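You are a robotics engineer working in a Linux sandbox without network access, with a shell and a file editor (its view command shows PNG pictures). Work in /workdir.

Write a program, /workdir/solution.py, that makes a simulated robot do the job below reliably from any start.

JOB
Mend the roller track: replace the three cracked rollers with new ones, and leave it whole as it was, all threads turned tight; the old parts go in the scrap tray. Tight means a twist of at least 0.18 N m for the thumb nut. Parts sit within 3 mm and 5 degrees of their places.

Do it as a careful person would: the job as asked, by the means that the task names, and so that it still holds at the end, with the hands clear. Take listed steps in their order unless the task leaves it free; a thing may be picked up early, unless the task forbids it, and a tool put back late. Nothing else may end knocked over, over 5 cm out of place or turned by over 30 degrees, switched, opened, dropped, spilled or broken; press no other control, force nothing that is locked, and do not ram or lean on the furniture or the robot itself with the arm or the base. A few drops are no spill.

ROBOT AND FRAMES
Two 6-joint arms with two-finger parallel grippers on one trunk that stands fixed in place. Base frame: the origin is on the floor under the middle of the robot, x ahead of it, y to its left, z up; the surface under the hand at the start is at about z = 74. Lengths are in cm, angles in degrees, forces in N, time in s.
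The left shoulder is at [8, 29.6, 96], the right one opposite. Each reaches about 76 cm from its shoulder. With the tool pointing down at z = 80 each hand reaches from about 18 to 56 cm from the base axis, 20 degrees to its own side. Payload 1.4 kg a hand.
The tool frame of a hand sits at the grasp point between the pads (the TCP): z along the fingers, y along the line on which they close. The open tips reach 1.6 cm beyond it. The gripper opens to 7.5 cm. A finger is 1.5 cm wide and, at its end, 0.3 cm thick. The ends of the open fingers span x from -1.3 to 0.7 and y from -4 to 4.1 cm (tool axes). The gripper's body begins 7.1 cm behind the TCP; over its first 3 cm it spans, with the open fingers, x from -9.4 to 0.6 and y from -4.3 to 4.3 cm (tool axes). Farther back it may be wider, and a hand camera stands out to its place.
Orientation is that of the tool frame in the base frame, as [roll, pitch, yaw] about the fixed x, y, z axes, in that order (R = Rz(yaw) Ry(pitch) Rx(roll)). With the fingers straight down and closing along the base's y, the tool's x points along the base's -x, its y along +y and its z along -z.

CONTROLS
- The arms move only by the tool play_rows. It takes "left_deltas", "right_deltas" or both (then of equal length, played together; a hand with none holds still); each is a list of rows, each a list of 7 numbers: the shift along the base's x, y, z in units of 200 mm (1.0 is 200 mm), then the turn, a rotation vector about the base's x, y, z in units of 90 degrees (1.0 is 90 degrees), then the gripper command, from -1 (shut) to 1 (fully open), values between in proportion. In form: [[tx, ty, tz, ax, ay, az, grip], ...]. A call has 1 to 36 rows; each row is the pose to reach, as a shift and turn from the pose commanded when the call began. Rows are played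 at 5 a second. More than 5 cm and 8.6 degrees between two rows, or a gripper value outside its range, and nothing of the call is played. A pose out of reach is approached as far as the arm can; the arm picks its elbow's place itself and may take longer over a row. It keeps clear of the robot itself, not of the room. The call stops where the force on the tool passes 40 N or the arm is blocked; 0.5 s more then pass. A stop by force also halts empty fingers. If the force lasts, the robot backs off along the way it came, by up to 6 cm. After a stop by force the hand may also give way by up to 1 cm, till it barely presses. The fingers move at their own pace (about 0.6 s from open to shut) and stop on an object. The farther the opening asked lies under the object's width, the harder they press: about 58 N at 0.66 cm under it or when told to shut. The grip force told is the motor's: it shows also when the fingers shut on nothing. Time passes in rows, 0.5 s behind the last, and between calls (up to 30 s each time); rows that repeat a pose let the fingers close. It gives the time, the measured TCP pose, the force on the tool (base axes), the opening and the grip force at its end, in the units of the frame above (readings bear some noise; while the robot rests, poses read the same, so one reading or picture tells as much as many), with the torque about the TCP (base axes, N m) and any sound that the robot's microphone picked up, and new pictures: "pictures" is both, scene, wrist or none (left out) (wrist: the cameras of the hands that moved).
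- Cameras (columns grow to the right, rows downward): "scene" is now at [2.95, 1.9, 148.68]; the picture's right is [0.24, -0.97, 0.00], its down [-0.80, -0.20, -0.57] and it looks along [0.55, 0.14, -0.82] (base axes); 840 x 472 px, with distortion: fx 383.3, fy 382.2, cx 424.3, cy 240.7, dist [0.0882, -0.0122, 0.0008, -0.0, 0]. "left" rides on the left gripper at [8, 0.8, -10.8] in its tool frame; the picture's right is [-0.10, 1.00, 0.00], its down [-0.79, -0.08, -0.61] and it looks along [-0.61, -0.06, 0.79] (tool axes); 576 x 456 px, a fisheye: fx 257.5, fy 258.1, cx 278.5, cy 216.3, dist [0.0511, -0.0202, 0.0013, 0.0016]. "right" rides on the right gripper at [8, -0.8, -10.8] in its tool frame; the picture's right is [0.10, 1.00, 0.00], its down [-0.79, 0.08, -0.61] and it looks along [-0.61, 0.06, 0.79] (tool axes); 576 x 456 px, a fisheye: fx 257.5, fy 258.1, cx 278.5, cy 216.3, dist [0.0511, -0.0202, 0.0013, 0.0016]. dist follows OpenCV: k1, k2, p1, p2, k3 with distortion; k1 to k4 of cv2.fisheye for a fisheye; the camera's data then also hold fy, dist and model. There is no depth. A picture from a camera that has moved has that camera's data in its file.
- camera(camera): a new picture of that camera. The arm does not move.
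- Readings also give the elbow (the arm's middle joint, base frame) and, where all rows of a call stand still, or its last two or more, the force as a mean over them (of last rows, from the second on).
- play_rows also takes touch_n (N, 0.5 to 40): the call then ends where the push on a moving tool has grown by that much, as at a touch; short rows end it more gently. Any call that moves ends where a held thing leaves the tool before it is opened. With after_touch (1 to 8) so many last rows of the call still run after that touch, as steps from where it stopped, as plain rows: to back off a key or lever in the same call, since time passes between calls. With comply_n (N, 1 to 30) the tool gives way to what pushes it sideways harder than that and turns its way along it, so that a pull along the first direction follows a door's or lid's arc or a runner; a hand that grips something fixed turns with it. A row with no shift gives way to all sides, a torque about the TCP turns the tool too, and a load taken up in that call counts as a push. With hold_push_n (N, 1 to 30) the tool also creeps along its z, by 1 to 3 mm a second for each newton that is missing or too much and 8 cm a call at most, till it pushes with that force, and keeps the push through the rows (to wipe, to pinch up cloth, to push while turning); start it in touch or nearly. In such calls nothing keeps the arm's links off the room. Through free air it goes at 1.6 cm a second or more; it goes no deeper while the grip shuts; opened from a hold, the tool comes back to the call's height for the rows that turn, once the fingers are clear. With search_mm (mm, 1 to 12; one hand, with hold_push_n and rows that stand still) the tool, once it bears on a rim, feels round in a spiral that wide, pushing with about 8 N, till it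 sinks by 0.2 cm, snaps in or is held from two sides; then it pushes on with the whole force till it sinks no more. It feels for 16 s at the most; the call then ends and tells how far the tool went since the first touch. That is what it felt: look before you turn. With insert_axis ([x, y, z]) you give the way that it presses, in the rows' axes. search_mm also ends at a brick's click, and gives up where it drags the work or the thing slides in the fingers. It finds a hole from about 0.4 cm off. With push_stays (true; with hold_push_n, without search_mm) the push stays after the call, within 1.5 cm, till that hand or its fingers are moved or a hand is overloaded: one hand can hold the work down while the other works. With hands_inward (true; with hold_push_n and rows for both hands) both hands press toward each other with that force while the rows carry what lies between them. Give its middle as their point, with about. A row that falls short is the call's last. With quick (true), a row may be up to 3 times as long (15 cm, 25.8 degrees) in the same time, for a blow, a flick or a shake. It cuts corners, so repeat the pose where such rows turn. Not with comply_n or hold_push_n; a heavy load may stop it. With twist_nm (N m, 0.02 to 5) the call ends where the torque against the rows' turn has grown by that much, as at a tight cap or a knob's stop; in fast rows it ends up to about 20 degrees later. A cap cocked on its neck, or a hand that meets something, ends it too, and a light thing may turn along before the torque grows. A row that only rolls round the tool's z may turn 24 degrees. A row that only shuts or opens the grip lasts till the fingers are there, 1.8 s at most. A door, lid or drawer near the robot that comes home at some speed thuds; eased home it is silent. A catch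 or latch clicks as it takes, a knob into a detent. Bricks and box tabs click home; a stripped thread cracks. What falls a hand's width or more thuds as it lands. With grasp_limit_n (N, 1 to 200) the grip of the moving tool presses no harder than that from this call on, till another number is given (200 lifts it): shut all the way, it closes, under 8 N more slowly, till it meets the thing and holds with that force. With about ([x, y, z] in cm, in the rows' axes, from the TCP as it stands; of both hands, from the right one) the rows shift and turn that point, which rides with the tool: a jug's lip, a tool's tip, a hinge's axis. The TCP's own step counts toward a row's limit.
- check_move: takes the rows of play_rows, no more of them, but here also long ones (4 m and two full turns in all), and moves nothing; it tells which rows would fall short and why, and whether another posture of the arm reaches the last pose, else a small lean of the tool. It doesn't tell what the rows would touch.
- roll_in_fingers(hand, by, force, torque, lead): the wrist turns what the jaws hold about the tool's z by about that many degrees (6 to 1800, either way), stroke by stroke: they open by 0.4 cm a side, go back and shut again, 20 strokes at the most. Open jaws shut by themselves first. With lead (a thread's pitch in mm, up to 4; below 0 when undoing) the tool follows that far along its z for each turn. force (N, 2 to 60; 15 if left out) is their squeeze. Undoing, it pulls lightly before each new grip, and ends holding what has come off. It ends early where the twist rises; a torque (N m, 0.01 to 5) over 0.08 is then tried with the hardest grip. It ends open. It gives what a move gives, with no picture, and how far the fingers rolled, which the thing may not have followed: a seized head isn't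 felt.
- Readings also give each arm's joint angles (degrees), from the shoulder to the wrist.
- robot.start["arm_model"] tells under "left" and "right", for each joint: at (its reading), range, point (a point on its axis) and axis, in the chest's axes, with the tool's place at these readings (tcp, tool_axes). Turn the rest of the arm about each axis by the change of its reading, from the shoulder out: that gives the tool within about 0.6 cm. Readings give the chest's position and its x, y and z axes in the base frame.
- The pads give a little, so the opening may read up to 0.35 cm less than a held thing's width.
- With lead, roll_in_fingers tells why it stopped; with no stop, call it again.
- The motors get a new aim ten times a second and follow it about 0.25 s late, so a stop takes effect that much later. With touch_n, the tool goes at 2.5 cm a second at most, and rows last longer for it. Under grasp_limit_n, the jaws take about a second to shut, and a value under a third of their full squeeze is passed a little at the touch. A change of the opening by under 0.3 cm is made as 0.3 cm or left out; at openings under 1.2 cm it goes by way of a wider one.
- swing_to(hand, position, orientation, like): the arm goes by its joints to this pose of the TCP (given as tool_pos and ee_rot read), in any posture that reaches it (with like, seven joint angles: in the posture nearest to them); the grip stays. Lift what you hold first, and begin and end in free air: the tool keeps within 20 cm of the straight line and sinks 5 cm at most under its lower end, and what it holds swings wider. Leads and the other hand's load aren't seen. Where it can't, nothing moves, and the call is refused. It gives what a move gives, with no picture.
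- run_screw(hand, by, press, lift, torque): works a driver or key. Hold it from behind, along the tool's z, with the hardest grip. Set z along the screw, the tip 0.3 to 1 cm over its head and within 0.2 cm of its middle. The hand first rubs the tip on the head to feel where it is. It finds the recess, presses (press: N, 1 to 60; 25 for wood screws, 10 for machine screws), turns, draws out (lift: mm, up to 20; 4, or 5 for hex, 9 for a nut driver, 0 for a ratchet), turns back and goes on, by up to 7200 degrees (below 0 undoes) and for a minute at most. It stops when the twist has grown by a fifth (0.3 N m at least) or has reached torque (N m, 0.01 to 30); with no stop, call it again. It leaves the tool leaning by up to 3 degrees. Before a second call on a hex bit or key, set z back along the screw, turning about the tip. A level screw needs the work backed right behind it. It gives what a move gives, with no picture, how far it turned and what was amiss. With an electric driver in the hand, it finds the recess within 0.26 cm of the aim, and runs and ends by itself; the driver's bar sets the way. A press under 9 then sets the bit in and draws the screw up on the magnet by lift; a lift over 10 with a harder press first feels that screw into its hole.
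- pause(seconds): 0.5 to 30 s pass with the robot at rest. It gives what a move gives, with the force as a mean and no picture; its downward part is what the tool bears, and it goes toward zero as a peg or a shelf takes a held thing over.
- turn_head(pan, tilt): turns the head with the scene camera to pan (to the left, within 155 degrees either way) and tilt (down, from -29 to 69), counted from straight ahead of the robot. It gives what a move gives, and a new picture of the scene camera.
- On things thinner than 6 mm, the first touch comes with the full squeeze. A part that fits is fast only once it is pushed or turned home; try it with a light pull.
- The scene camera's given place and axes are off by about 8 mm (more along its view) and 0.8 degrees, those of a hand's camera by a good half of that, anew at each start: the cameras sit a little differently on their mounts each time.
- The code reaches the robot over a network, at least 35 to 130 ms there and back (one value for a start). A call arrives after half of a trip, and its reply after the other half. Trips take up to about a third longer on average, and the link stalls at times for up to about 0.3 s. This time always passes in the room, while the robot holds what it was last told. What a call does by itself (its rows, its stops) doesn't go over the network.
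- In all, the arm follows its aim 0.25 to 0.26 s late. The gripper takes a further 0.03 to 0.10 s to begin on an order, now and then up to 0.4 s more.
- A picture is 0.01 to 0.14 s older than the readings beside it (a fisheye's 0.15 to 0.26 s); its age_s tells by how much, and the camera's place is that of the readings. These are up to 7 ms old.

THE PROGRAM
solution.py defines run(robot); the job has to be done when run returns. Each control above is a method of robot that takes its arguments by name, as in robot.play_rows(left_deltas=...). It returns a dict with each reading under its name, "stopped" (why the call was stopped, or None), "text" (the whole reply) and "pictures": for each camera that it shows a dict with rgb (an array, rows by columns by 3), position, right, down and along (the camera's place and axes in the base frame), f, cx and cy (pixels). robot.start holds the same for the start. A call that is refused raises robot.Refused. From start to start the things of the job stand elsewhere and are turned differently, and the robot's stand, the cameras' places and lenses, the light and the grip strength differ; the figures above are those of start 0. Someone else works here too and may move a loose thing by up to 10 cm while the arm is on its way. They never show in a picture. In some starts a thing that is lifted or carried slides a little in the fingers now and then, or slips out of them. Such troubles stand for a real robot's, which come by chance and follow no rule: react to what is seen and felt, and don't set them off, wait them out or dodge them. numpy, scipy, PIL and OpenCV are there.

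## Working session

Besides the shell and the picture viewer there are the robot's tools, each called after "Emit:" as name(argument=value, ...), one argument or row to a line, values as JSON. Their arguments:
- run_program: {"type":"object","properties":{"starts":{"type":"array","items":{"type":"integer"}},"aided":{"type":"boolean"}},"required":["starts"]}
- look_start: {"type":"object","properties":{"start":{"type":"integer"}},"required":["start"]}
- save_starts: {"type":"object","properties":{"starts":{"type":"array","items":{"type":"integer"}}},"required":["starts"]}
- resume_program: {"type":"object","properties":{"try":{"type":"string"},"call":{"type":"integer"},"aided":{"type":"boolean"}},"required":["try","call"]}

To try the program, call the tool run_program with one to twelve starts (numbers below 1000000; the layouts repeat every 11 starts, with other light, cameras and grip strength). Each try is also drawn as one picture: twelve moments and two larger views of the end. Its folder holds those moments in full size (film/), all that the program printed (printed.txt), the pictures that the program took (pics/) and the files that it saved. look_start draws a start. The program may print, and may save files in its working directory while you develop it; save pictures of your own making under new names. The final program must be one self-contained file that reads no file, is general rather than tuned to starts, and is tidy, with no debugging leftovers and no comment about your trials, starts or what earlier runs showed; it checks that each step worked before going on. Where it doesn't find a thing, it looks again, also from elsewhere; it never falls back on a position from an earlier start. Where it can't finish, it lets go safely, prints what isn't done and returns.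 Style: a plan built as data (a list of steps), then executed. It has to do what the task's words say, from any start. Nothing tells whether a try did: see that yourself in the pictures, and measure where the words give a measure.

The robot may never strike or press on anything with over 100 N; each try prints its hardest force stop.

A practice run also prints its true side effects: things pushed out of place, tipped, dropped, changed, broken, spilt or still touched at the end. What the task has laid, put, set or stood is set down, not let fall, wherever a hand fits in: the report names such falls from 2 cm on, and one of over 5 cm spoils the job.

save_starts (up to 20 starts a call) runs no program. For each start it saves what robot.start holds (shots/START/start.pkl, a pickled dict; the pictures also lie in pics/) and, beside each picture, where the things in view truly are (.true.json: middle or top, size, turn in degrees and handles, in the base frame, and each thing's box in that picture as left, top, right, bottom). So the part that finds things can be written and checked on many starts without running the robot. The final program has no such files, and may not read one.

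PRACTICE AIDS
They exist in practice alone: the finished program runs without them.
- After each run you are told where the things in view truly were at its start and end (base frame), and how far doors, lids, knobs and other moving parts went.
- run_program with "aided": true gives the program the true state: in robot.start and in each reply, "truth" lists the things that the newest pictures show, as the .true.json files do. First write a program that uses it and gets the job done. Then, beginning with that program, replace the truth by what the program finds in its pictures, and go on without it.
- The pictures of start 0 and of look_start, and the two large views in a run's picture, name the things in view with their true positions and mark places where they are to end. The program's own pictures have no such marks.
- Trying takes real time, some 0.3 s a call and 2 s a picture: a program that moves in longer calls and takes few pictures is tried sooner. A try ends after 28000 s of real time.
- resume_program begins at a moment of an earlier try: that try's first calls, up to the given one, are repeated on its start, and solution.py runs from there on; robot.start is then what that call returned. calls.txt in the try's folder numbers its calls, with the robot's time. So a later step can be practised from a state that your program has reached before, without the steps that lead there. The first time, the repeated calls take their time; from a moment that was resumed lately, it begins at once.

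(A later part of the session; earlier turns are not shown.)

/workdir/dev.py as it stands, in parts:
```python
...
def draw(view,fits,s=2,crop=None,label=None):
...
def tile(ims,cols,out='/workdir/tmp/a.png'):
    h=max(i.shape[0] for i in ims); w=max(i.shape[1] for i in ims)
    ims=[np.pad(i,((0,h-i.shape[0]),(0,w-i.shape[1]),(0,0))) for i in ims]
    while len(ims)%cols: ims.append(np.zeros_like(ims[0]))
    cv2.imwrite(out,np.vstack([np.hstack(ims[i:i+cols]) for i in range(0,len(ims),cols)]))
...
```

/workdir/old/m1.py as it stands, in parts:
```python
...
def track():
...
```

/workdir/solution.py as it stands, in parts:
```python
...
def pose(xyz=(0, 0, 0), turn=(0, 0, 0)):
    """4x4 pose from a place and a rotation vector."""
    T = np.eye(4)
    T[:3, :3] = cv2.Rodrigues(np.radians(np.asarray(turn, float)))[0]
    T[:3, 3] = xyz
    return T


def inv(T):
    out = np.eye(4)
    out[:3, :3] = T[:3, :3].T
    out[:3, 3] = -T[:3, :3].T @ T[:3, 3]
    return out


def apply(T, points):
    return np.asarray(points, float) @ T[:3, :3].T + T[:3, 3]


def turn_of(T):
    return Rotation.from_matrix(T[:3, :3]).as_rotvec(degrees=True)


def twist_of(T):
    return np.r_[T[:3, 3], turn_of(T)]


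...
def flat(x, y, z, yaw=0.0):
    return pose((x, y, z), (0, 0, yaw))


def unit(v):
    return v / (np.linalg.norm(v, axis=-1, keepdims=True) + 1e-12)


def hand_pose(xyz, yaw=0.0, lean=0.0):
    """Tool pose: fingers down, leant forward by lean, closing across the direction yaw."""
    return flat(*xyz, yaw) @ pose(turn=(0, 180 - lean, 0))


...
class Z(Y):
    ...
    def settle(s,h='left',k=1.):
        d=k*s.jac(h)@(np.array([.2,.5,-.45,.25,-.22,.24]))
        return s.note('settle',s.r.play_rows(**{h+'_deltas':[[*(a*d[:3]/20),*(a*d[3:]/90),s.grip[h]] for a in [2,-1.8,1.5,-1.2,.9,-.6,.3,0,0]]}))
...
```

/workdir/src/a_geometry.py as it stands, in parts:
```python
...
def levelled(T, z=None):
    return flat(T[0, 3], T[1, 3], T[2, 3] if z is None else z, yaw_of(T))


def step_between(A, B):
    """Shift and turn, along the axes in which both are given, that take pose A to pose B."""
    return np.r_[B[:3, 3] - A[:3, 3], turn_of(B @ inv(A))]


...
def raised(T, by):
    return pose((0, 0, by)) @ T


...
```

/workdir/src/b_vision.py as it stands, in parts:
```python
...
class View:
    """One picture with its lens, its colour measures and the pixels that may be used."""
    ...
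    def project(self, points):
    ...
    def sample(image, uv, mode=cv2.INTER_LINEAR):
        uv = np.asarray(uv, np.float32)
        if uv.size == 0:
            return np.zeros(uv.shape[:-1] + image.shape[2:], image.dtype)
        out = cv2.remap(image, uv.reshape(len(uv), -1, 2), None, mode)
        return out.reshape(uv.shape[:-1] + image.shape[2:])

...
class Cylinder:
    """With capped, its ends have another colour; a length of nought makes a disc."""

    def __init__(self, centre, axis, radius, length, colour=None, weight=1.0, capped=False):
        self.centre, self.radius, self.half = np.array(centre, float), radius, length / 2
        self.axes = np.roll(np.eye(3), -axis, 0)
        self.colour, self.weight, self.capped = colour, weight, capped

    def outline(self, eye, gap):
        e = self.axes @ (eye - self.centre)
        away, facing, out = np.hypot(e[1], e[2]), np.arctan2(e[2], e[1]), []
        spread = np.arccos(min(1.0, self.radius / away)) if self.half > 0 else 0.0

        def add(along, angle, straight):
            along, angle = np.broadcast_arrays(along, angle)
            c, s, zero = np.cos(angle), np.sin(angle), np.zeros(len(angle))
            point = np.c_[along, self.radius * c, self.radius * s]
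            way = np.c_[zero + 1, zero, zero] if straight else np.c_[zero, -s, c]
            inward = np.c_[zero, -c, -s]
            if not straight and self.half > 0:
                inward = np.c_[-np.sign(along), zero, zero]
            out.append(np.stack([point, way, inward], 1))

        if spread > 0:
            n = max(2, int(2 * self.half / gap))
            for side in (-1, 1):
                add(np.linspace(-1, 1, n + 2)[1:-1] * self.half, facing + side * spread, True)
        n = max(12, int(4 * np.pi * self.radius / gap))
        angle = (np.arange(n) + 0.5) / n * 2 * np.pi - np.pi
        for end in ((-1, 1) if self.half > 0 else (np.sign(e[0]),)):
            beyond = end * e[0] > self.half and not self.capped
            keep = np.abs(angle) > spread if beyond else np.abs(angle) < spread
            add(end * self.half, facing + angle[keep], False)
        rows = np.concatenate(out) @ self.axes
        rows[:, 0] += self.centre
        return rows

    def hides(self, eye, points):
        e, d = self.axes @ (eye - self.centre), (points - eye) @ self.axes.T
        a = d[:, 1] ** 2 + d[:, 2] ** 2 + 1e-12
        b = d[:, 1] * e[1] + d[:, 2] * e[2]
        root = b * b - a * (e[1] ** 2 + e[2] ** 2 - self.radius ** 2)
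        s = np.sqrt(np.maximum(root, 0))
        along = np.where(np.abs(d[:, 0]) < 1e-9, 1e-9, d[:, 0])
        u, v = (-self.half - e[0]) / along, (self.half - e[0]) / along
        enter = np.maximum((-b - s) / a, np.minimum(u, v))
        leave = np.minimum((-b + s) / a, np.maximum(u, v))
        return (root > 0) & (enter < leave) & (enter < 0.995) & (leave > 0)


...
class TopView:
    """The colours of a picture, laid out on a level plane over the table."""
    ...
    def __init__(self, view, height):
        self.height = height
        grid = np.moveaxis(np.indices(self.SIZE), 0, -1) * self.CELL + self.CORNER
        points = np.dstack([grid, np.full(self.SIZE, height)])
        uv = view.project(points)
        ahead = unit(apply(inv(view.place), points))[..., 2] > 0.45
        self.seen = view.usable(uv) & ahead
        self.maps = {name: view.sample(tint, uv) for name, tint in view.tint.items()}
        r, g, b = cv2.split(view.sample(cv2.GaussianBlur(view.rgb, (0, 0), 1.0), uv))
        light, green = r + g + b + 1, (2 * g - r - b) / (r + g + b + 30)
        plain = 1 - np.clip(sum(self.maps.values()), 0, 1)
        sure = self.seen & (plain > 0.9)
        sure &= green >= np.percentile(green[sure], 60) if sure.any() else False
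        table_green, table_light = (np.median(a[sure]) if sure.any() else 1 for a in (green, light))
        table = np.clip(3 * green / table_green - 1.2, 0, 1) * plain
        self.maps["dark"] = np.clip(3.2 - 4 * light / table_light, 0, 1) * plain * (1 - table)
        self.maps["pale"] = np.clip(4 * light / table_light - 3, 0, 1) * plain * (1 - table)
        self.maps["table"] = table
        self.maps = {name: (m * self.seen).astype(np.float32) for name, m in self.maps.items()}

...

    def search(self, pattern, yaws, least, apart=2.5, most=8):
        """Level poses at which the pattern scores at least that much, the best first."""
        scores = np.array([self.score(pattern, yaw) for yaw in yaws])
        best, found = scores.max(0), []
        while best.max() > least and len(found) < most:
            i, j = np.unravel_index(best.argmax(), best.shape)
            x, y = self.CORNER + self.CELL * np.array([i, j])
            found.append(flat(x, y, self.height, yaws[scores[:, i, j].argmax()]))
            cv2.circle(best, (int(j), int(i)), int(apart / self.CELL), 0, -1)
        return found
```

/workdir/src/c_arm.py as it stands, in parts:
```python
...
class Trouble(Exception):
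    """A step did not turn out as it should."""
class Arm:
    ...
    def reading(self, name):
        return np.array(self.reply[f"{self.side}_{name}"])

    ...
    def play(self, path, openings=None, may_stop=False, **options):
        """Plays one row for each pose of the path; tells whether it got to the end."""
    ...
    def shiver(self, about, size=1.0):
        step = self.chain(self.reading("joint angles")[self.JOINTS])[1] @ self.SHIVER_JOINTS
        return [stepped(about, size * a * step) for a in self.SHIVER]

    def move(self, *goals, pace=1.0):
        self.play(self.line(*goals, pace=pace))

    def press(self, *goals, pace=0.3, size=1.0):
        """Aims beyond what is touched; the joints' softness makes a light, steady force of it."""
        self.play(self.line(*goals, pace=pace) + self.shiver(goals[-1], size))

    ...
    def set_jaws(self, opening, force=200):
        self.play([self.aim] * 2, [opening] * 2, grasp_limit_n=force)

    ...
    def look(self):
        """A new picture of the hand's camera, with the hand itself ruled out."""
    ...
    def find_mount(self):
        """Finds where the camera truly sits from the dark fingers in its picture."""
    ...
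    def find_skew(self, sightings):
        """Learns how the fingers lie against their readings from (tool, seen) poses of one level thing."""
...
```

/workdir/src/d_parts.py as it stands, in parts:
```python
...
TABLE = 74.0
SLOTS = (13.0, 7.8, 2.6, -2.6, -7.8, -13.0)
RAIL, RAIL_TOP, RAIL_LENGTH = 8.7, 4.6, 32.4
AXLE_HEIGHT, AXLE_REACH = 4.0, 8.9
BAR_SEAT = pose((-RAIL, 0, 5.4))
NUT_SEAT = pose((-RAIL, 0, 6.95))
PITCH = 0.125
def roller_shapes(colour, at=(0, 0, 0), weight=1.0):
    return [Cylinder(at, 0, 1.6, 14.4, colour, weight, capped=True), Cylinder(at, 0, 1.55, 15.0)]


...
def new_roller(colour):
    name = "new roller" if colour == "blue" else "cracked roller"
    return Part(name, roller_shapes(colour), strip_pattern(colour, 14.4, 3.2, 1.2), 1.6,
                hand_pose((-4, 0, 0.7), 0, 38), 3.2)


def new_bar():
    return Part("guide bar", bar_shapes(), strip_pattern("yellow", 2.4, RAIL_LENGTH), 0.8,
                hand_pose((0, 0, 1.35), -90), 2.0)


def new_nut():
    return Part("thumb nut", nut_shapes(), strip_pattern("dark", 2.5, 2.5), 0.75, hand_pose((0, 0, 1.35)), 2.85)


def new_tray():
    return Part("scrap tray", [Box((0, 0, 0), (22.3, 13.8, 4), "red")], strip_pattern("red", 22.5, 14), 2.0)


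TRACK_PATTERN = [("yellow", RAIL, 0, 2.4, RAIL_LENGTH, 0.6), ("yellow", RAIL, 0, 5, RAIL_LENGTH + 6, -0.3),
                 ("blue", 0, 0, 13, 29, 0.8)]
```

View /workdir/tmp/a.png

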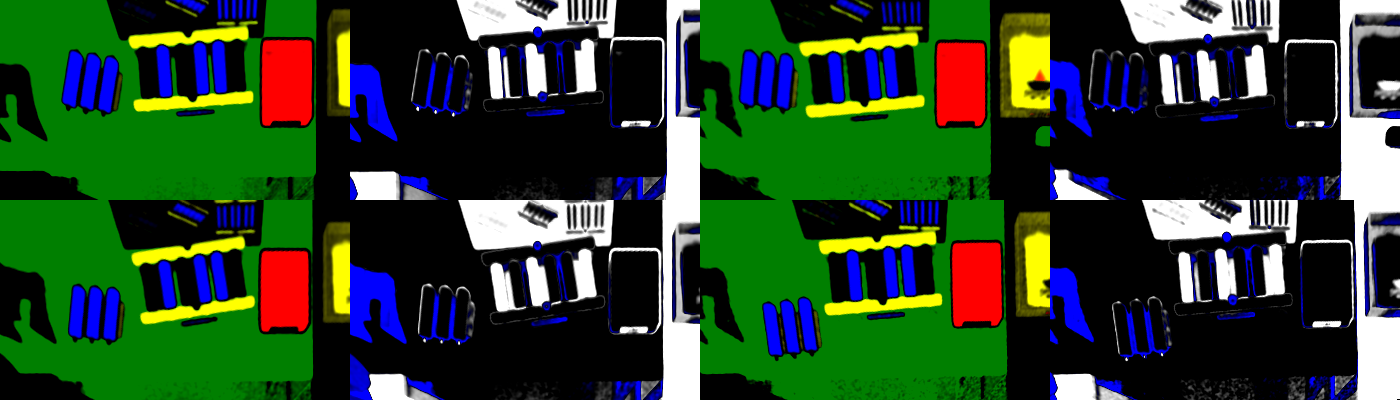

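```bash
cd /workdir && python3 - <<'E'
s=open('src/b_vision.py').read()
s=s.replace('''    def search(self, pattern, yaws, least, apart=2.5, most=8):''','''    def search(self, pattern, yaws, least=0.45, most=10):''')
s=s.replace('''            cv2.circle(best, (int(j), int(i)), int(apart / self.CELL), 0, -1)
''','''            best[(np.abs(apply(inv(found[-1]), self.points)[..., :2]) < pattern[0][3:5]).all(2)] = 0
''')
s=s.replace('''        points = np.dstack([grid, np.full(self.SIZE, height)])
        uv = view.project(points)
        ahead = unit(apply(inv(view.place), points))[..., 2] > 0.45
''','''        self.points = np.dstack([grid, np.full(self.SIZE, height)])
        uv = view.project(self.points)
        ahead = unit(apply(inv(view.place), self.points))[..., 2] > 0.45
''')
open('src/b_vision.py','w').write(s)
s=open('src/d_parts.py').read()
s=s.replace('''TRACK_PATTERN = [("yellow", RAIL, 0, 2.4, RAIL_LENGTH, 0.6), ("yellow", RAIL, 0, 5, RAIL_LENGTH + 6, -0.3),
                 ("blue", 0, 0, 13, 29, 0.8)]''','''TRACK_PATTERN = [("blue", 0, 0, 13, 29, 0.8), ("yellow", RAIL, 0, 2.4, RAIL_LENGTH, 0.7),
                 ("yellow", RAIL, 0, 5, RAIL_LENGTH + 6, -0.3)]''')
open('src/d_parts.py','w').write(s)
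E
cat > src/e_job.py <<'E'


# ---------------------------------------------------------------- the job

ASIDE = hand_pose((27, 45, 99))
CARRY = TABLE + 11.5
STROKE = (-75, 69)
LEVEL = (1.5, 1.5, 0.3, 0.5, 0.5, 4)
WIDE = (25, 20, 15, 10, 6, 4, 3, 2.5, 2)


def in_slot(slot, tip_x=AXLE_REACH, tip_z=AXLE_HEIGHT, tilt=0.0):
    """A roller's pose in the track, by the tip of its far axle and how far its near end is lifted."""
    return pose((tip_x, slot, tip_z), (0, tilt, 0)) @ pose((-AXLE_REACH, 0, 0))


class Job:
    def __init__(self, robot):
        self.robot, self.arm = robot, Arm(robot, "left")
        self.track, self.bar_on = None, True
        self.rollers = dict.fromkeys(SLOTS, "blue")
        self.nut, self.bar, self.tray = new_nut(), new_bar(), new_tray()
        self.roller = self.held = None
        self.scene_fix = np.eye(4)
        self.scrapped = 0

    # ------------------------------------------------------------ seeing

    def scene(self):
        view = View(self.robot.camera(camera="scene")["pictures"]["scene"])
        view.place = self.scene_fix @ view.place
        return view

    def track_shapes(self):
        return track_shapes(self.rollers, self.bar_on)

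    def in_front(self, track=True):
        things = [(self.track_shapes(), self.track)] if track else []
        if self.held:
            things.append((self.held.shapes, self.arm.tool @ self.held.in_hand))
        return things

    def fit_track(self, view, wide=False):
        guess = levelled(self.track, TABLE)
        if not wide:
            return Fit(view, self.track_shapes(), guess, LEVEL, self.in_front(False), begin=self.track)
        shifts = [(0, 0, 0)] + [sign * d for sign in (-1.8, 1.8) for d in np.eye(3)[:2]]
        return max((Fit(view, self.track_shapes(), guess, (3, 3, 1.5, 5, 5, 8), self.in_front(False), WIDE,
                        begin=guess @ pose(shift)) for shift in shifts), key=lambda fit: fit.count)

    def observe(self):
        """Looks at what the hand holds, and at the track."""
        view = self.arm.look()
        if self.held:
            self.see_held(view)
        fit = self.fit_track(view)
        if fit.share < 0.6:
            fit = self.fit_track(view, wide=True)
        if fit.share < 0.5:
            raise Trouble("the track is not where it was")
        self.track = fit.T
        return view

    def see_held(self, view):
        part, tool = self.held, self.arm.tool
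        spread = {"thumb nut": (0.2, 0.2, 0.04, 1, 1, 0.1), "guide bar": (0.05, 0.5, 0.3, 3, 0.5, 1)}.get(
            part.name, (0.5, 0.1, 0.4, 0.1, 4, 1))
        fit = Fit(view, part.shapes, tool @ part.in_hand, spread, gap=0.3)
        if fit.share > 0.5:
            part.in_hand = inv(tool) @ fit.T

    def see(self, part):
        """Looks at a part that lies on the table."""
        fit = Fit(self.arm.look(), part.shapes, levelled(part.T), LEVEL, self.in_front(), WIDE[2:], gap=0.3)
        if fit.share < 0.5:
            raise Trouble(f"the {part.name} is not where it was")
        part.T = fit.T
        return part.T

    def on_track(self, place):
        def locate():
            self.observe()
            return self.track @ place
        return locate

    # ------------------------------------------------------------ moving

    def travel(self, goal):
        """Up, across and down, clear of all that stands on the table."""
        start = self.arm.aim
        ends = [raised(T, max(0, CARRY - T[2, 3])) for T in (start, goal)]
        self.arm.settle(*ends, goal)

    def steer(self, locate, offset, within=0.1, looks=4):
        """Looks and corrects until the tool is at that offset from what is located."""
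        for _ in range(looks):
            goal = locate() @ offset()
            miss = step_between(self.arm.tool, goal)
            if np.linalg.norm(miss[:3]) < within and np.linalg.norm(miss[3:]) < 6 * within:
                break
            self.arm.settle(goal, pace=0.5)
        return goal

    def take(self, part, locate, grip=None, force=200):
        grip = part.grip if grip is None else grip
        self.travel(raised(part.T @ grip, 5))
        self.arm.set_jaws(part.width + 1.5)
        self.steer(locate, lambda: raised(grip, 3), 0.2)
        self.steer(locate, lambda: grip, 0.15, 3)
        self.arm.set_jaws(0, force)
        if abs(self.arm.width - part.width + 0.1) > 0.35:
            raise Trouble(f"the {part.name} is not between the fingers")
        part.T = locate()
        part.in_hand, self.held = inv(self.arm.tool) @ part.T, part

    def hand_for(self, T):
        return T @ inv(self.held.in_hand)

    def let_go(self):
        part = self.held
        part.T, self.held = self.arm.tool @ part.in_hand, None
        self.arm.set_jaws(part.width + 1.2)
        self.arm.move(raised(self.arm.aim, 5), pace=0.6)

    def set_down(self, T):
        self.travel(raised(self.hand_for(T), 1.5))
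        self.see_held(self.arm.look())
        self.arm.press(raised(self.hand_for(T), -0.3))
        self.let_go()

    # ------------------------------------------------------------ steps

    def survey(self):
        Arm(self.robot, "right").move(hand_pose((28, -38, 97)))
        self.arm.move(hand_pose((42, 32, 104), 0, 65))
        if not self.arm.find_mount():
            raise Trouble("the fingers are not seen")
        self.arm.move(ASIDE)
        scene = self.scene()
        self.track = levelled(TopView(scene, TABLE + 6).search(TRACK_PATTERN, np.arange(-45, 46, 3))[0], TABLE)
        self.track = self.fit_track(scene, wide=True).T
        colours = TopView(scene, self.track[2, 3] + 5)
        for slot in SLOTS:
            line = apply(self.track, [(x, slot, 5.4) for x in np.arange(-5, 6)])
            blue = scene.sample(scene.tint["blue"], scene.project(line)).mean()
            self.rollers[slot] = "blue" if blue > 0.5 else "pale"
        in_scene = self.fit_track(scene).T
        self.track, sightings = levelled(in_scene, TABLE), []
        for at, yaw, lean in (((-10, 0, 15), 0, 10), ((-6, 10, 11), 0, 35), ((-6, -10, 11), 0, 35),
                              ((-RAIL, 0, 13), STROKE[1], 0), ((-RAIL, 0, 13), STROKE[0], 0)):
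            self.arm.settle(self.track @ hand_pose(at, yaw, lean))
            fit = self.fit_track(self.arm.look(), wide=True)
            if fit.share > 0.6:
                sightings.append((self.arm.tool, fit.T))
                self.track = self.arm.find_skew(sightings[-1:]) if len(sightings) == 1 else self.track
        self.track = self.arm.find_skew(sightings)
        self.scene_fix = self.track @ inv(in_scene)
        top = TopView(self.fixed(scene), TABLE + 2.4)
        self.tray.T = top.search(self.tray.pattern, np.arange(-90, 90, 3))[0]
        self.spares = [T for T in top.search(new_roller("blue").pattern, np.arange(-90, 90, 4))
                       if abs((inv(self.track) @ T)[1, 3]) > 17 and T[0, 3] < 62]

    def fixed(self, scene):
        scene.place = self.scene_fix @ scene.place
        return scene

    def nut_hand(self, rise, yaw):
        return self.track @ raised(NUT_SEAT, rise) @ pose(turn=(0, 0, yaw)) @ self.nut.grip

    def swing(self, rise, begin, end, climb=0.0, step=8.0):
        count = int(np.ceil(abs(end - begin) / step))
        return [self.nut_hand(rise + climb * t, begin + (end - begin) * t) for t in np.arange(1, count + 1) / count]

    def undo_nut(self):
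        arm, (begin, end), rise = self.arm, STROKE, 0.0
        self.nut.T = self.track @ NUT_SEAT
        self.take(self.nut, self.on_track(NUT_SEAT), pose(turn=(0, 0, begin)) @ self.nut.grip, 30)
        self.held = None
        climb = PITCH * (end - begin) / 360
        for stroke in range(24):
            arm.play(self.swing(rise, begin, end, climb))
            rise += climb
            if rise > 0.65:
                low = arm.tool[2, 3]
                arm.move(self.nut_hand(rise + 1.2, end))
                note("pull", rise, arm.tool[2, 3] - low, arm.reading("force"))
                if arm.tool[2, 3] - low > 0.45:
                    arm.move(raised(arm.aim, 2))
                    self.held, self.nut.in_hand = self.nut, inv(self.nut.grip)
                    self.observe()
                    return
                arm.move(self.nut_hand(rise, end))
            arm.set_jaws(4.3)
            path = self.swing(rise, end, begin)
            arm.play(path + arm.shiver(path[-1]))
            if stroke % 4 == 3:
                self.steer(self.on_track(np.eye(4)), lambda: inv(self.track) @ self.nut_hand(rise, begin), 0.15, 2)
            arm.set_jaws(0, 30)
        raise Trouble("the nut does not come off")

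    def park_nut(self):
        self.set_down(self.track @ flat(-15.5, 0, self.nut.height, -90) @ pose(turn=(0, 0, 0)))

    def lift_bar(self):
        self.bar.T = self.track @ BAR_SEAT
        self.take(self.bar, self.on_track(BAR_SEAT))
        self.arm.press(raised(self.arm.aim, 1.3))
        self.arm.move(raised(self.arm.aim, 2.5), pace=0.4)
        self.bar_on = False
        self.observe()

    def park_bar(self):
        self.set_down(self.track @ flat(-21.5, 0, self.bar.height))

    def draw_roller(self, slot):
        arm, self.roller = self.arm, new_roller("pale")
        self.roller.T = self.track @ in_slot(slot)
        self.take(self.roller, self.on_track(in_slot(slot)))
        self.rollers[slot] = None
        self.observe()
        self.where("gripped")
        for args in ((8.85, 4.03, 4), (8.8, 4.05, 8.2), (8.1, 4.15, 8.2), (6.8, 4.3, 8.5)):
            arm.press(self.hand_for(self.track @ in_slot(slot, *args)))
            self.observe()
            self.where(args)
        if (inv(self.track) @ arm.tool @ self.roller.in_hand @ pose((AXLE_REACH, 0, 0)))[0, 3] > 7.5:
            raise Trouble("the roller does not come out")

    def where(self, tag):
        T = inv(self.track) @ self.arm.tool @ self.held.in_hand
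        note(tag, "tip", apply(T, (AXLE_REACH, 0, 0)), "turn", turn_of(T)[1:], "F", self.arm.reading("force"),
             "M", self.arm.reading("moment"), "inhand", twist_of(self.held.in_hand @ self.held.grip)[[0, 1, 2]],
             turn_of(self.held.grip @ self.held.in_hand), "W", self.track[:3, 3])


def make_plan(job):
    plan = [("undo_nut",), ("park_nut",), ("lift_bar",), ("park_bar",)]
    for slot in [slot for slot, colour in job.rollers.items() if colour == "pale"][:1]:
        plan += [("draw_roller", slot)]
    return plan
E
cat > harness.py <<'E'

# ---- development harness
import pickle,io,base64,zlib,traceback,time as _time
np.set_printoptions(precision=2,suppress=True,linewidth=200)
class Proxy:
    def __init__(s,r,n=0): s._r=r; s.n=n; s.start=r.start; s.Refused=r.Refused; s.t=r.start.get('time',0); s.truth=r.start.get('truth')
    def __getattr__(s,k):
        f=getattr(s._r,k)
        def g(**kw):
            r=f(**kw); s.n+=1; s.t=r.get('time',s.t)
            if r.get('truth'): s.truth=r['truth']
            for c,p in r['pictures'].items(): p['call']=s.n; p['cam']=c
            ex=[l for l in r['text'].split('\n') if l and not l.startswith(('time','left_','right_','chest','head','left joints','right joints'))]
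            if k!='camera' and (r['stopped'] or ex): note('  !!',r['stopped'],ex)
            CALLS.append((s.n,k,{a:b for a,b in r.items() if a.startswith('left_') or a=='time'}))
            return r
        return g
FITS=[];CALLS=[];P=None
def note(*a): print(f'[{P.n} {P.t:.0f}s]',*[np.round(x,2) if isinstance(x,(float,np.ndarray)) else x for x in a])
def _dumps(o):
    class K(pickle.Pickler):
        def persistent_id(s,x):
            if isinstance(x,Proxy): return 'ROBOT'
            if isinstance(x,type) and globals().get(x.__name__) is x and x.__name__ in ('Job','Arm','Part','Box','Cylinder','Line','Roller','Bar','Nut','Tray','Track'): return x.__name__
    b=io.BytesIO(); K(b,2).dump(o); return b.getvalue()
def _loads(b):
    class U(pickle.Unpickler):
        def persistent_load(s,x): return P if x=='ROBOT' else globals()[x]
    return U(io.BytesIO(b)).load()
_Fit=Fit
class Fit(_Fit):
    def __init__(s,view,shapes,*a,**kw):
        _Fit.__init__(s,view,shapes,*a,**kw)
        FITS.append(dict(call=view.lens.get('call'),cam=view.lens.get('cam'),place=view.place.copy(),free=zlib.compress(view.free.tobytes(),1),shapes=shapes,a=a,kw=kw,T=s.T,share=s.share,count=s.count))
def true_of(job,name):
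    for t in P.truth or []:
        if 'centre' in t and name in t['name']: note('   true',t['name'],t['centre'],t['yaw'],t['tilt'])
def snapshot(job,plan,k):
    job.arm.reply={a:b for a,b in job.arm.reply.items() if a not in('pictures','truth')}
    open(f'state_{k}_{P.n}.pkl','wb').write(_dumps((job,plan,k,P.n)))
def run(robot):
    global P
    P=Proxy(robot)
    try:
        if STATE:
            job,plan,k0,P.n=_loads(zlib.decompress(base64.b64decode(STATE)))
        else:
            job=Job(P); job.survey(); plan=make_plan(job); k0=0
            note('skew',twist_of(job.arm.skew),'mount',job.arm.mount[:3,3],'track',twist_of(job.track),job.rollers.values())
        if PLAN: plan=plan[:k0]+PLAN
        for k in range(k0,len(plan)):
            snapshot(job,plan,k); note('STEP',k,plan[k])
            f=getattr(job,plan[k][0],None)
            f(*plan[k][1:]) if f else globals()[plan[k][0]](job,*plan[k][1:])
        snapshot(job,plan,len(plan)); note('END',len(plan))
    except Exception: traceback.print_exc(file=__import__('sys').stdout)
    finally: open('fits.pkl','wb').write(_dumps((FITS,CALLS)))
E
cat > build.py <<'E'
"""build.py [state file|-] [plan] [extra file]"""
import sys,glob,base64,zlib
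a=sys.argv[1:]+['-']*3
s=''.join(open(f).read() for f in sorted(glob.glob('src/[a-z]_*.py')))
st=None if a[0]=='-' else base64.b64encode(zlib.compress(open(glob.glob(a[0])[0],'rb').read())).decode()
if st: print(glob.glob(a[0]))
s+=open('harness.py').read()+f'\nSTATE={st!r}\nPLAN={None if a[1]=="-" else a[1]}\n'+('' if a[2]=='-' else open(a[2]).read())
compile(s,'solution.py','exec'); open('solution.py','w').write(s)
E
cat >> dev.py <<'E'
import io,zlib
def loads(b):
    class U(pickle.Unpickler):
        def persistent_load(s,x): return None if x=='ROBOT' else globals()[x]
    return U(io.BytesIO(b)).load()
def rundir(r): return glob.glob(f'/workdir/runs/{r}*')[0]
def fits(r): return loads(open(rundir(r)+'/fits.pkl','rb').read())
def picture(r,call,cam='left'):
    p=f'{rundir(r)}/pics/{call:03d}_{cam}'
    j=json.load(open(p+'.json')); j['rgb']=cv2.imread(p+'.png')[:,:,::-1].copy(); return j
def view_of(r,f):
    v=View(picture(r,f['call'],f['cam'])); v.place=f['place']; v.free=np.frombuffer(zlib.decompress(f['free']),np.uint8).reshape(v.free.shape).copy(); return v
def redo(r,f,v=None): return Fit(v or view_of(r,f),f['shapes'],*f['a'],**f['kw'])
def show(r,calls,cols=2,s=1.5,crop=(40,0,500,330)):
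    F,_=fits(r); ims=[]
    for c in calls:
        fs=[f for f in F if f['call']==c]; best={}
        for f in fs:
            k=len(f['shapes'])
            if k not in best or f['count']>best[k]['count']: best[k]=f
        v=view_of(r,fs[0]); ims.append(draw(v,[redo(r,f,v) for f in best.values()],s,crop,f"{c} "+' '.join(f"{f['share']:.2f}/{f['count']}" for f in best.values())))
    tile(ims,cols)
E
python3 build.py; cat runs/010_start5/pics/182_left.json
```

```text
{"position": [46.29, 20.71, 92.17], "right": [0.9997, -0.0197, -0.0131], "down": [-0.0076, -0.791, 0.6118], "along": [-0.0224, -0.6115, -0.7909], "f": 257.5, "cx": 278.5, "cy": 216.3, "fy": 258.1, "dist": [0.0511, -0.0202, 0.0013, 0.0016], "model": "fisheye", "age_s": 0.235}
```

Emit:
run_program(
  starts=[5],
  aided=true,
)

```text
start 5: the program ran to its end; ended at 347 s after 148 calls; force stops 0; side effects: rt worn0 is still touched; picture: runs/011_start5/film.png
truly, at the start (base frame, cm): track frame middle [54.6, 13.3, 77.6], turned -86.0 degrees; blue roller middle [53.8, 48.0, 76.4], turned -100.0 degrees; blue roller middle [54.0, 21.1, 78.0], turned -86.0 degrees; blue roller middle [52.9, 42.9, 76.4], turned -100.0 degrees; blue roller middle [54.8, 10.7, 78.0], turned -86.0 degrees; blue roller middle [55.2, 5.5, 78.0], turned -86.0 degrees; blue roller middle [52.1, 37.8, 76.4], turned -100.0 degrees; guide bar middle [45.9, 12.7, 79.4], turned -86.0 degrees; guide bar middle [63.3, 13.9, 79.4], turned -86.0 degrees; thumb nut middle [45.9, 12.7, 80.9], turned -86.0 degrees; thumb nut middle [63.3, 13.9, 80.9], turned -86.0 degrees; cracked roller middle [53.6, 26.3, 78.0], turned -86.0 degrees; cracked roller middle [54.4, 15.9, 78.0], turned -86.0 degrees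; cracked roller middle [55.5, 0.4, 78.0], turned -86.0 degrees; scrap top [52.8, -13.3, 74.4], turned -90.0 degrees; scrap tray middle [52.8, -13.3, 76.0], turned -90.0 degrees
truly, at the end (base frame, cm): track frame middle [54.6, 13.3, 77.6], turned -86.0 degrees; blue roller middle [53.8, 48.0, 76.4], turned -100.0 degrees; blue roller middle [54.0, 21.0, 78.0], turned -86.0 degrees; blue roller middle [52.9, 42.9, 76.4], turned -100.0 degrees; blue roller middle [54.8, 10.6, 78.0], turned -86.0 degrees; blue roller middle [55.2, 5.5, 78.0], turned -86.0 degrees; blue roller middle [52.1, 37.8, 76.4], turned -100.0 degrees; guide bar middle [33.2, 11.8, 74.8], turned -86.0 degrees; guide bar middle [63.3, 13.9, 79.4], turned -86.0 degrees; thumb nut middle [39.5, 12.2, 74.7], turned -113.0 degrees; thumb nut middle [63.3, 13.9, 80.9], turned -86.0 degrees; cracked roller middle [51.2, 26.3, 79.3], turned -89.0 degrees; cracked roller middle [54.4, 15.8, 78.0], turned -86.0 degrees; cracked roller middle [55.5, 0.3, 78.0], turned -86.0 degrees; scrap top [52.8, -13.3, 74.4], turned -90.0 degrees; roller rest middle [52.9, 42.8, 74.6], turned -100.0 degrees
[15 40s] skew [-0.1  -0.1  -0.17  0.33 -0.26 -1.02] mount [  7.65   1.03 -10.89] track [54.58 13.21 74.03  0.    0.39  4.11] dict_values(['pale', 'blue', 'pale', 'blue', 'blue', 'pale'])
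[15 40s] STEP 0 ('undo_nut',)
[91 244s] pull 0.7 0.04 [ 2.6 -1.1 -5.1]
[97 259s] pull 0.75 0.1 [ 2.  -1.8 -5.4]
[103 274s] pull 0.8 0.62 [ 0.3  0.1 -0.4]
[105 275s] STEP 1 ('park_nut',)
[111 290s] STEP 2 ('lift_bar',)
[124 308s] STEP 3 ('park_bar',)
[129 319s] STEP 4 ('draw_roller', 13.0)
[140 334s] gripped tip [ 8.9  13.01  4.  ] turn [-0.    0.01] F [ 0.3  0.6 -0.3] M [ 0.02 -0.02  0.  ] inhand [-0.03 -0.15  0.  ] [-0.04 -0.17  0.16] W [54.76 13.18 73.85]
[142 338s] (8.85, 4.03, 4) tip [ 8.89 12.99  4.  ] turn [3.81 0.19] F [-0.3 -0.2 -0.1] M [0. 0. 0.] inhand [-0.03 -0.15  0.  ] [-0.04 -0.17  0.16] W [54.63 13.24 73.87]
[144 341s] (8.8, 4.05, 8.2) tip [ 8.74 12.96  3.99] turn [8.26 0.09] F [ 1.2  0.2 -1.4] M [0.   0.01 0.01] inhand [-0.03 -0.15  0.  ] [-0.04 -0.17  0.16] W [54.62 13.18 73.95]
[146 344s] (8.1, 4.15, 8.2) tip [ 7.99 13.    3.98] turn [8.49 0.04] F [ 0.4  0.6 -0.2] M [-0.01  0.01  0.  ] inhand [-0.03 -0.15  0.  ] [-0.04 -0.17  0.16] W [54.62 13.23 73.88]
[148 347s] (6.8, 4.3, 8.5) tip [ 6.45 13.06  3.81] turn [ 9.21 -0.04] F [ 1.   0.6 -0.7] M [-0.02  0.04 -0.01] inhand [-0.03 -0.15  0.  ] [-0.04 -0.17  0.16] W [54.53 13.24 73.9 ]
[148 347s] END 5
```

```bash
cd /workdir && ls runs/011_start5/*.pkl && python3 - <<'E'
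from dev import *
F,C=fits('011')
print([(f['call'],len(f['shapes']),round(f['share'],2),f['count']) for f in F])
show('011',[105,108,124,127,140,148])
E
```

```text
runs/011_start5/fits.pkl
runs/011_start5/state_0_15.pkl
runs/011_start5/state_1_105.pkl
runs/011_start5/state_2_111.pkl
runs/011_start5/state_3_124.pkl
runs/011_start5/state_4_129.pkl
runs/011_start5/state_5_148.pkl
[(3, 16, 1.0, 100), (5, 24, 1.0, 301), (5, 24, 1.0, 301), (5, 24, 1.0, 301), (5, 24, 1.0, 301), (5, 24, 1.0, 301), (5, 24, 1.0, 301), (7, 24, 1.0, 203), (7, 24, 1.0, 203), (7, 24, 1.0, 203), (7, 24, 1.0, 203), (7, 24, 1.0, 203), (9, 24, 0.99, 207), (9, 24, 0.99, 208), (9, 24, 0.99, 208), (9, 24, 0.99, 208), (9, 24, 0.99, 208), (11, 24, 0.98, 208), (11, 24, 0.98, 208), (11, 24, 0.98, 208), (11, 24, 0.98, 208), (11, 24, 0.98, 207), (13, 24, 0.82, 185), (13, 24, 0.82, 185), (13, 24, 0.52, 111), (13, 24, 0.83, 186), (13, 24, 0.82, 186), (15, 24, 0.91, 221), (15, 24, 0.91, 221), (15, 24, 0.92, 222), (15, 24, 0.92, 223), (15, 24, 0.92, 222), (18, 24, 0.91, 249), (20, 24, 0.93, 213), (22, 24, 0.94, 218), (23, 24, 0.93, 215), (25, 24, 0.89, 150), (27, 24, 0.89, 151), (30, 24, 0.86, 152), (46, 24, 0.89, 152), (48, 24, 0.88, 152), (65, 24, 0.88, 159), (67, 24, 0.87, 157), (84, 24, 0.88, 158), (105, 2, 0.72, 31), (105, 24, 0.85, 136), (108, 2, 0.63, 27), (114, 24, 0.95, 271), (116, 24, 0.88, 218), (117, 24, 0.88, 215), (119, 24, 0.9, 171), (121, 24, 0.93, 148), (124, 3, 0.97, 73), (124, 41, 0.86, 121), (126, 3, 0.97, 69), (132, 41, 0.89, 147), (134, 41, 0.95, 126), (135, 41, 0.95, 126), (137, 41, 0.92, 107), (139, 41, 0.97, 94), (140, 2, 0.0, 0), (140, 39, 0.97, 94), (142, 2, 0.0, 0), (142, 39, 0.97, 106), (144, 2, 0.0, 0), (144, 39, 0.95, 112), (146, 2, 0.0, 0), (146, 39, 0.94, 114), (148, 2, 0.0, 0), (148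, 39, 0.97, 117)]Traceback (most recent call last):
  File "<stdin>", line 4, in <module>
  File "/workdir/dev.py", line 45, in show
    v=view_of(r,fs[0]); ims.append(draw(v,[redo(r,f,v) for f in best.values()],s,crop,f"{c} "+' '.join(f"{f['share']:.2f}/{f['count']}" for f in best.values())))
  File "/workdir/dev.py", line 36, in view_of
    v=View(picture(r,f['call'],f['cam'])); v.place=f['place']; v.free=np.frombuffer(zlib.decompress(f['free']),np.uint8).reshape(v.free.shape).copy(); return v
           ~~~~~~~^^^^^^^^^^^^^^^^^^^^^^
  File "/workdir/dev.py", line 34, in picture
    j=json.load(open(p+'.json')); j['rgb']=cv2.imread(p+'.png')[:,:,::-1].copy(); return j
                ~~~~^^^^^^^^^^^
FileNotFoundError: [Errno 2] No such file or directory: '/workdir/runs/011_start5/pics/105_left.json'
```

View /workdir/tmp/a.png

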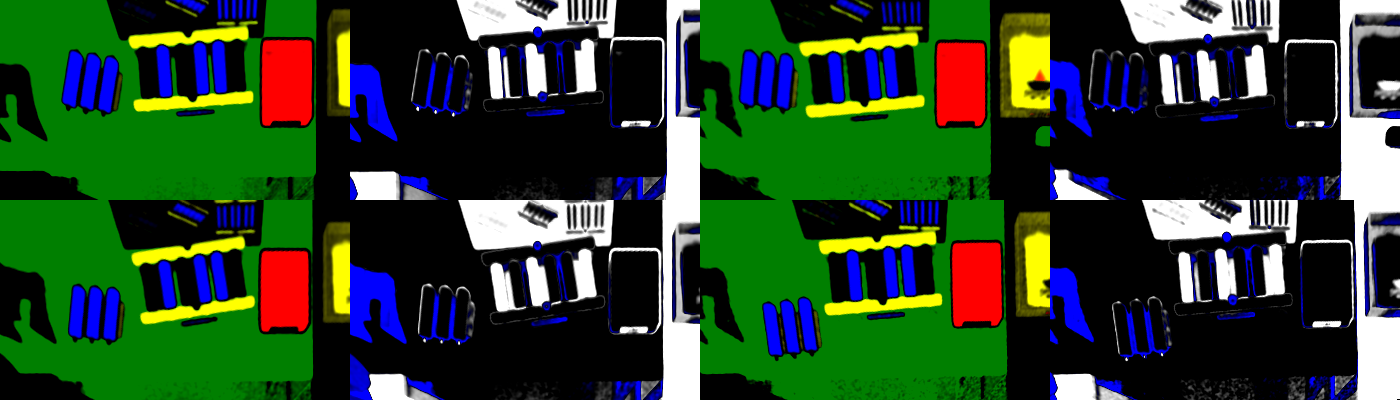

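```bash
cd /workdir && ls runs/011_start5/pics/*.png | xargs -n1 basename | tr '\n' ' '; tail -3 runs/011_start5/calls.txt
```

```text
000_left.png 000_right.png 000_scene.png 004_left.png 006_scene.png 009_left.png 011_left.png 014_left.png 017_left.png 020_left.png 024_left.png 026_left.png 029_left.png 030_left.png 032_left.png 035_left.png 038_left.png 062_left.png 064_left.png 087_left.png 089_left.png 110_left.png 135_left.png 138_left.png 145_left.png 147_left.png 148_left.png 150_left.png 153_left.png 156_left.png 158_left.png 165_left.png 167_left.png 168_left.png 170_left.png 172_left.png 173_left.png 175_left.png 177_left.png 180_left.png 182_left.png 146 343.9 s camera
147 346.8 s play_rows
148 346.9 s camera
```

```bash
cd /workdir && python3 - <<'E'
s=open('dev.py').read()
s=s.replace('''    p=f'{rundir(r)}/pics/{call:03d}_{cam}'
''','''    cams=[int(l.split()[0]) for l in open(rundir(r)+'/calls.txt') if l.split()[-1] in('camera','turn_head')]
    files=sorted((f for f in glob.glob(rundir(r)+'/pics/*.png') if int(os.path.basename(f).split('_')[0])>0),key=lambda f:int(os.path.basename(f).split('_')[0]))
    p=files[cams.index(call)-len(cams)][:-4]
''')
open('dev.py','w').write(s)
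s=open('src/d_parts.py').read()
s=s.replace("return [Cylinder(at, 0, 1.6, 14.4, colour, weight, capped=True), Cylinder(at, 0, 1.55, 15.0)]","return [Cylinder(at, 0, 1.6, 14.4, colour, weight, caps=0.3)]")
open('src/d_parts.py','w').write(s)
s=open('src/b_vision.py').read()
s=s.replace("weight=1.0, capped=False)","weight=1.0, caps=0.0)").replace("self.colour, self.weight, self.capped = colour, weight, capped","self.colour, self.weight, self.caps = colour, weight, caps").replace("and not self.capped","and not self.caps")
s=s.replace("With capped, its ends have another colour;","It may end in caps of another colour;")
s=s.replace("u, v = (-self.half - e[0]) / along, (self.half - e[0]) / along","u, v = (-self.half - self.caps - e[0]) / along, (self.half + self.caps - e[0]) / along")
open('src/b_vision.py','w').write(s)
E
python3 - <<'E'
from dev import *
F,C=fits('011'); ims=[]
for c in (105,108,124,126,140,148):
    fs=[f for f in F if f['call']==c]; v=view_of('011',fs[0]); out=[]
    for f in fs:
        for sh in f['shapes']+[x for a in f['a'][2:3] for o,_ in a for x in o]:
            if isinstance(sh,Cylinder): sh.caps=.3*sh.capped
        if c>=140: f['shapes']=[x for x in f['shapes'] if getattr(x,'radius',0)!=1.55]
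        out.append(redo('011',f,v)); print(c,out[-1].share,out[-1].count,twist_of(inv(f['a'][0])@out[-1].T),np.sqrt(np.diag(out[-1].covariance)))
    ims.append(draw(v,out,2,(80,30,420,290),str(c)))
tile(ims,2)
E
```

```text
105 0.7209302325581395 31 [-0.3  -0.   -0.01 -0.02 -0.08  0.  ] [0.04 0.04 0.04 1.   0.98 0.1 ]
105 0.8453261600537997 136 [ 0.11  0.14 -0.06  0.03  0.23  0.07] [0.06 0.08 0.08 0.3  0.33 0.22]
108 0.627906976744186 27 [-0.02 -0.01  0.   -0.01 -0.03 -0.  ] [0.04 0.05 0.04 1.   0.98 0.1 ]
124 0.9733333333333334 73 [-0.01 -0.    0.02  0.06  0.   -0.03] [0.02 0.5  0.15 1.37 0.49 0.22]
124 0.8572778827977315 121 [-0.04  0.05  0.01  0.11  0.05  0.11] [0.06 0.16 0.09 0.29 0.48 0.28]
126 0.971830985915493 69 [ 0.01  0.    0.06  0.13  0.01 -0.02] [0.02 0.5  0.14 1.34 0.5  0.22]
140 0.7578947368421053 72 [ 0.11  0.08 -0.02  0.    0.08 -0.57] [0.35 0.03 0.07 0.1  0.34 0.24]
140 0.9079903147699754 221 [-0.03 -0.   -0.15  0.18  0.1  -0.01] [0.07 0.06 0.02 0.11 0.14 0.21]
148 0.8631578947368421 82 [-0.    0.09 -0.    0.    0.06 -0.58] [0.27 0.02 0.05 0.1  0.29 0.19]
148 0.8987834549878345 289 [-0.02 -0.07 -0.13  0.28  0.22 -0.03] [0.09 0.08 0.04 0.13 0.18 0.18]
```

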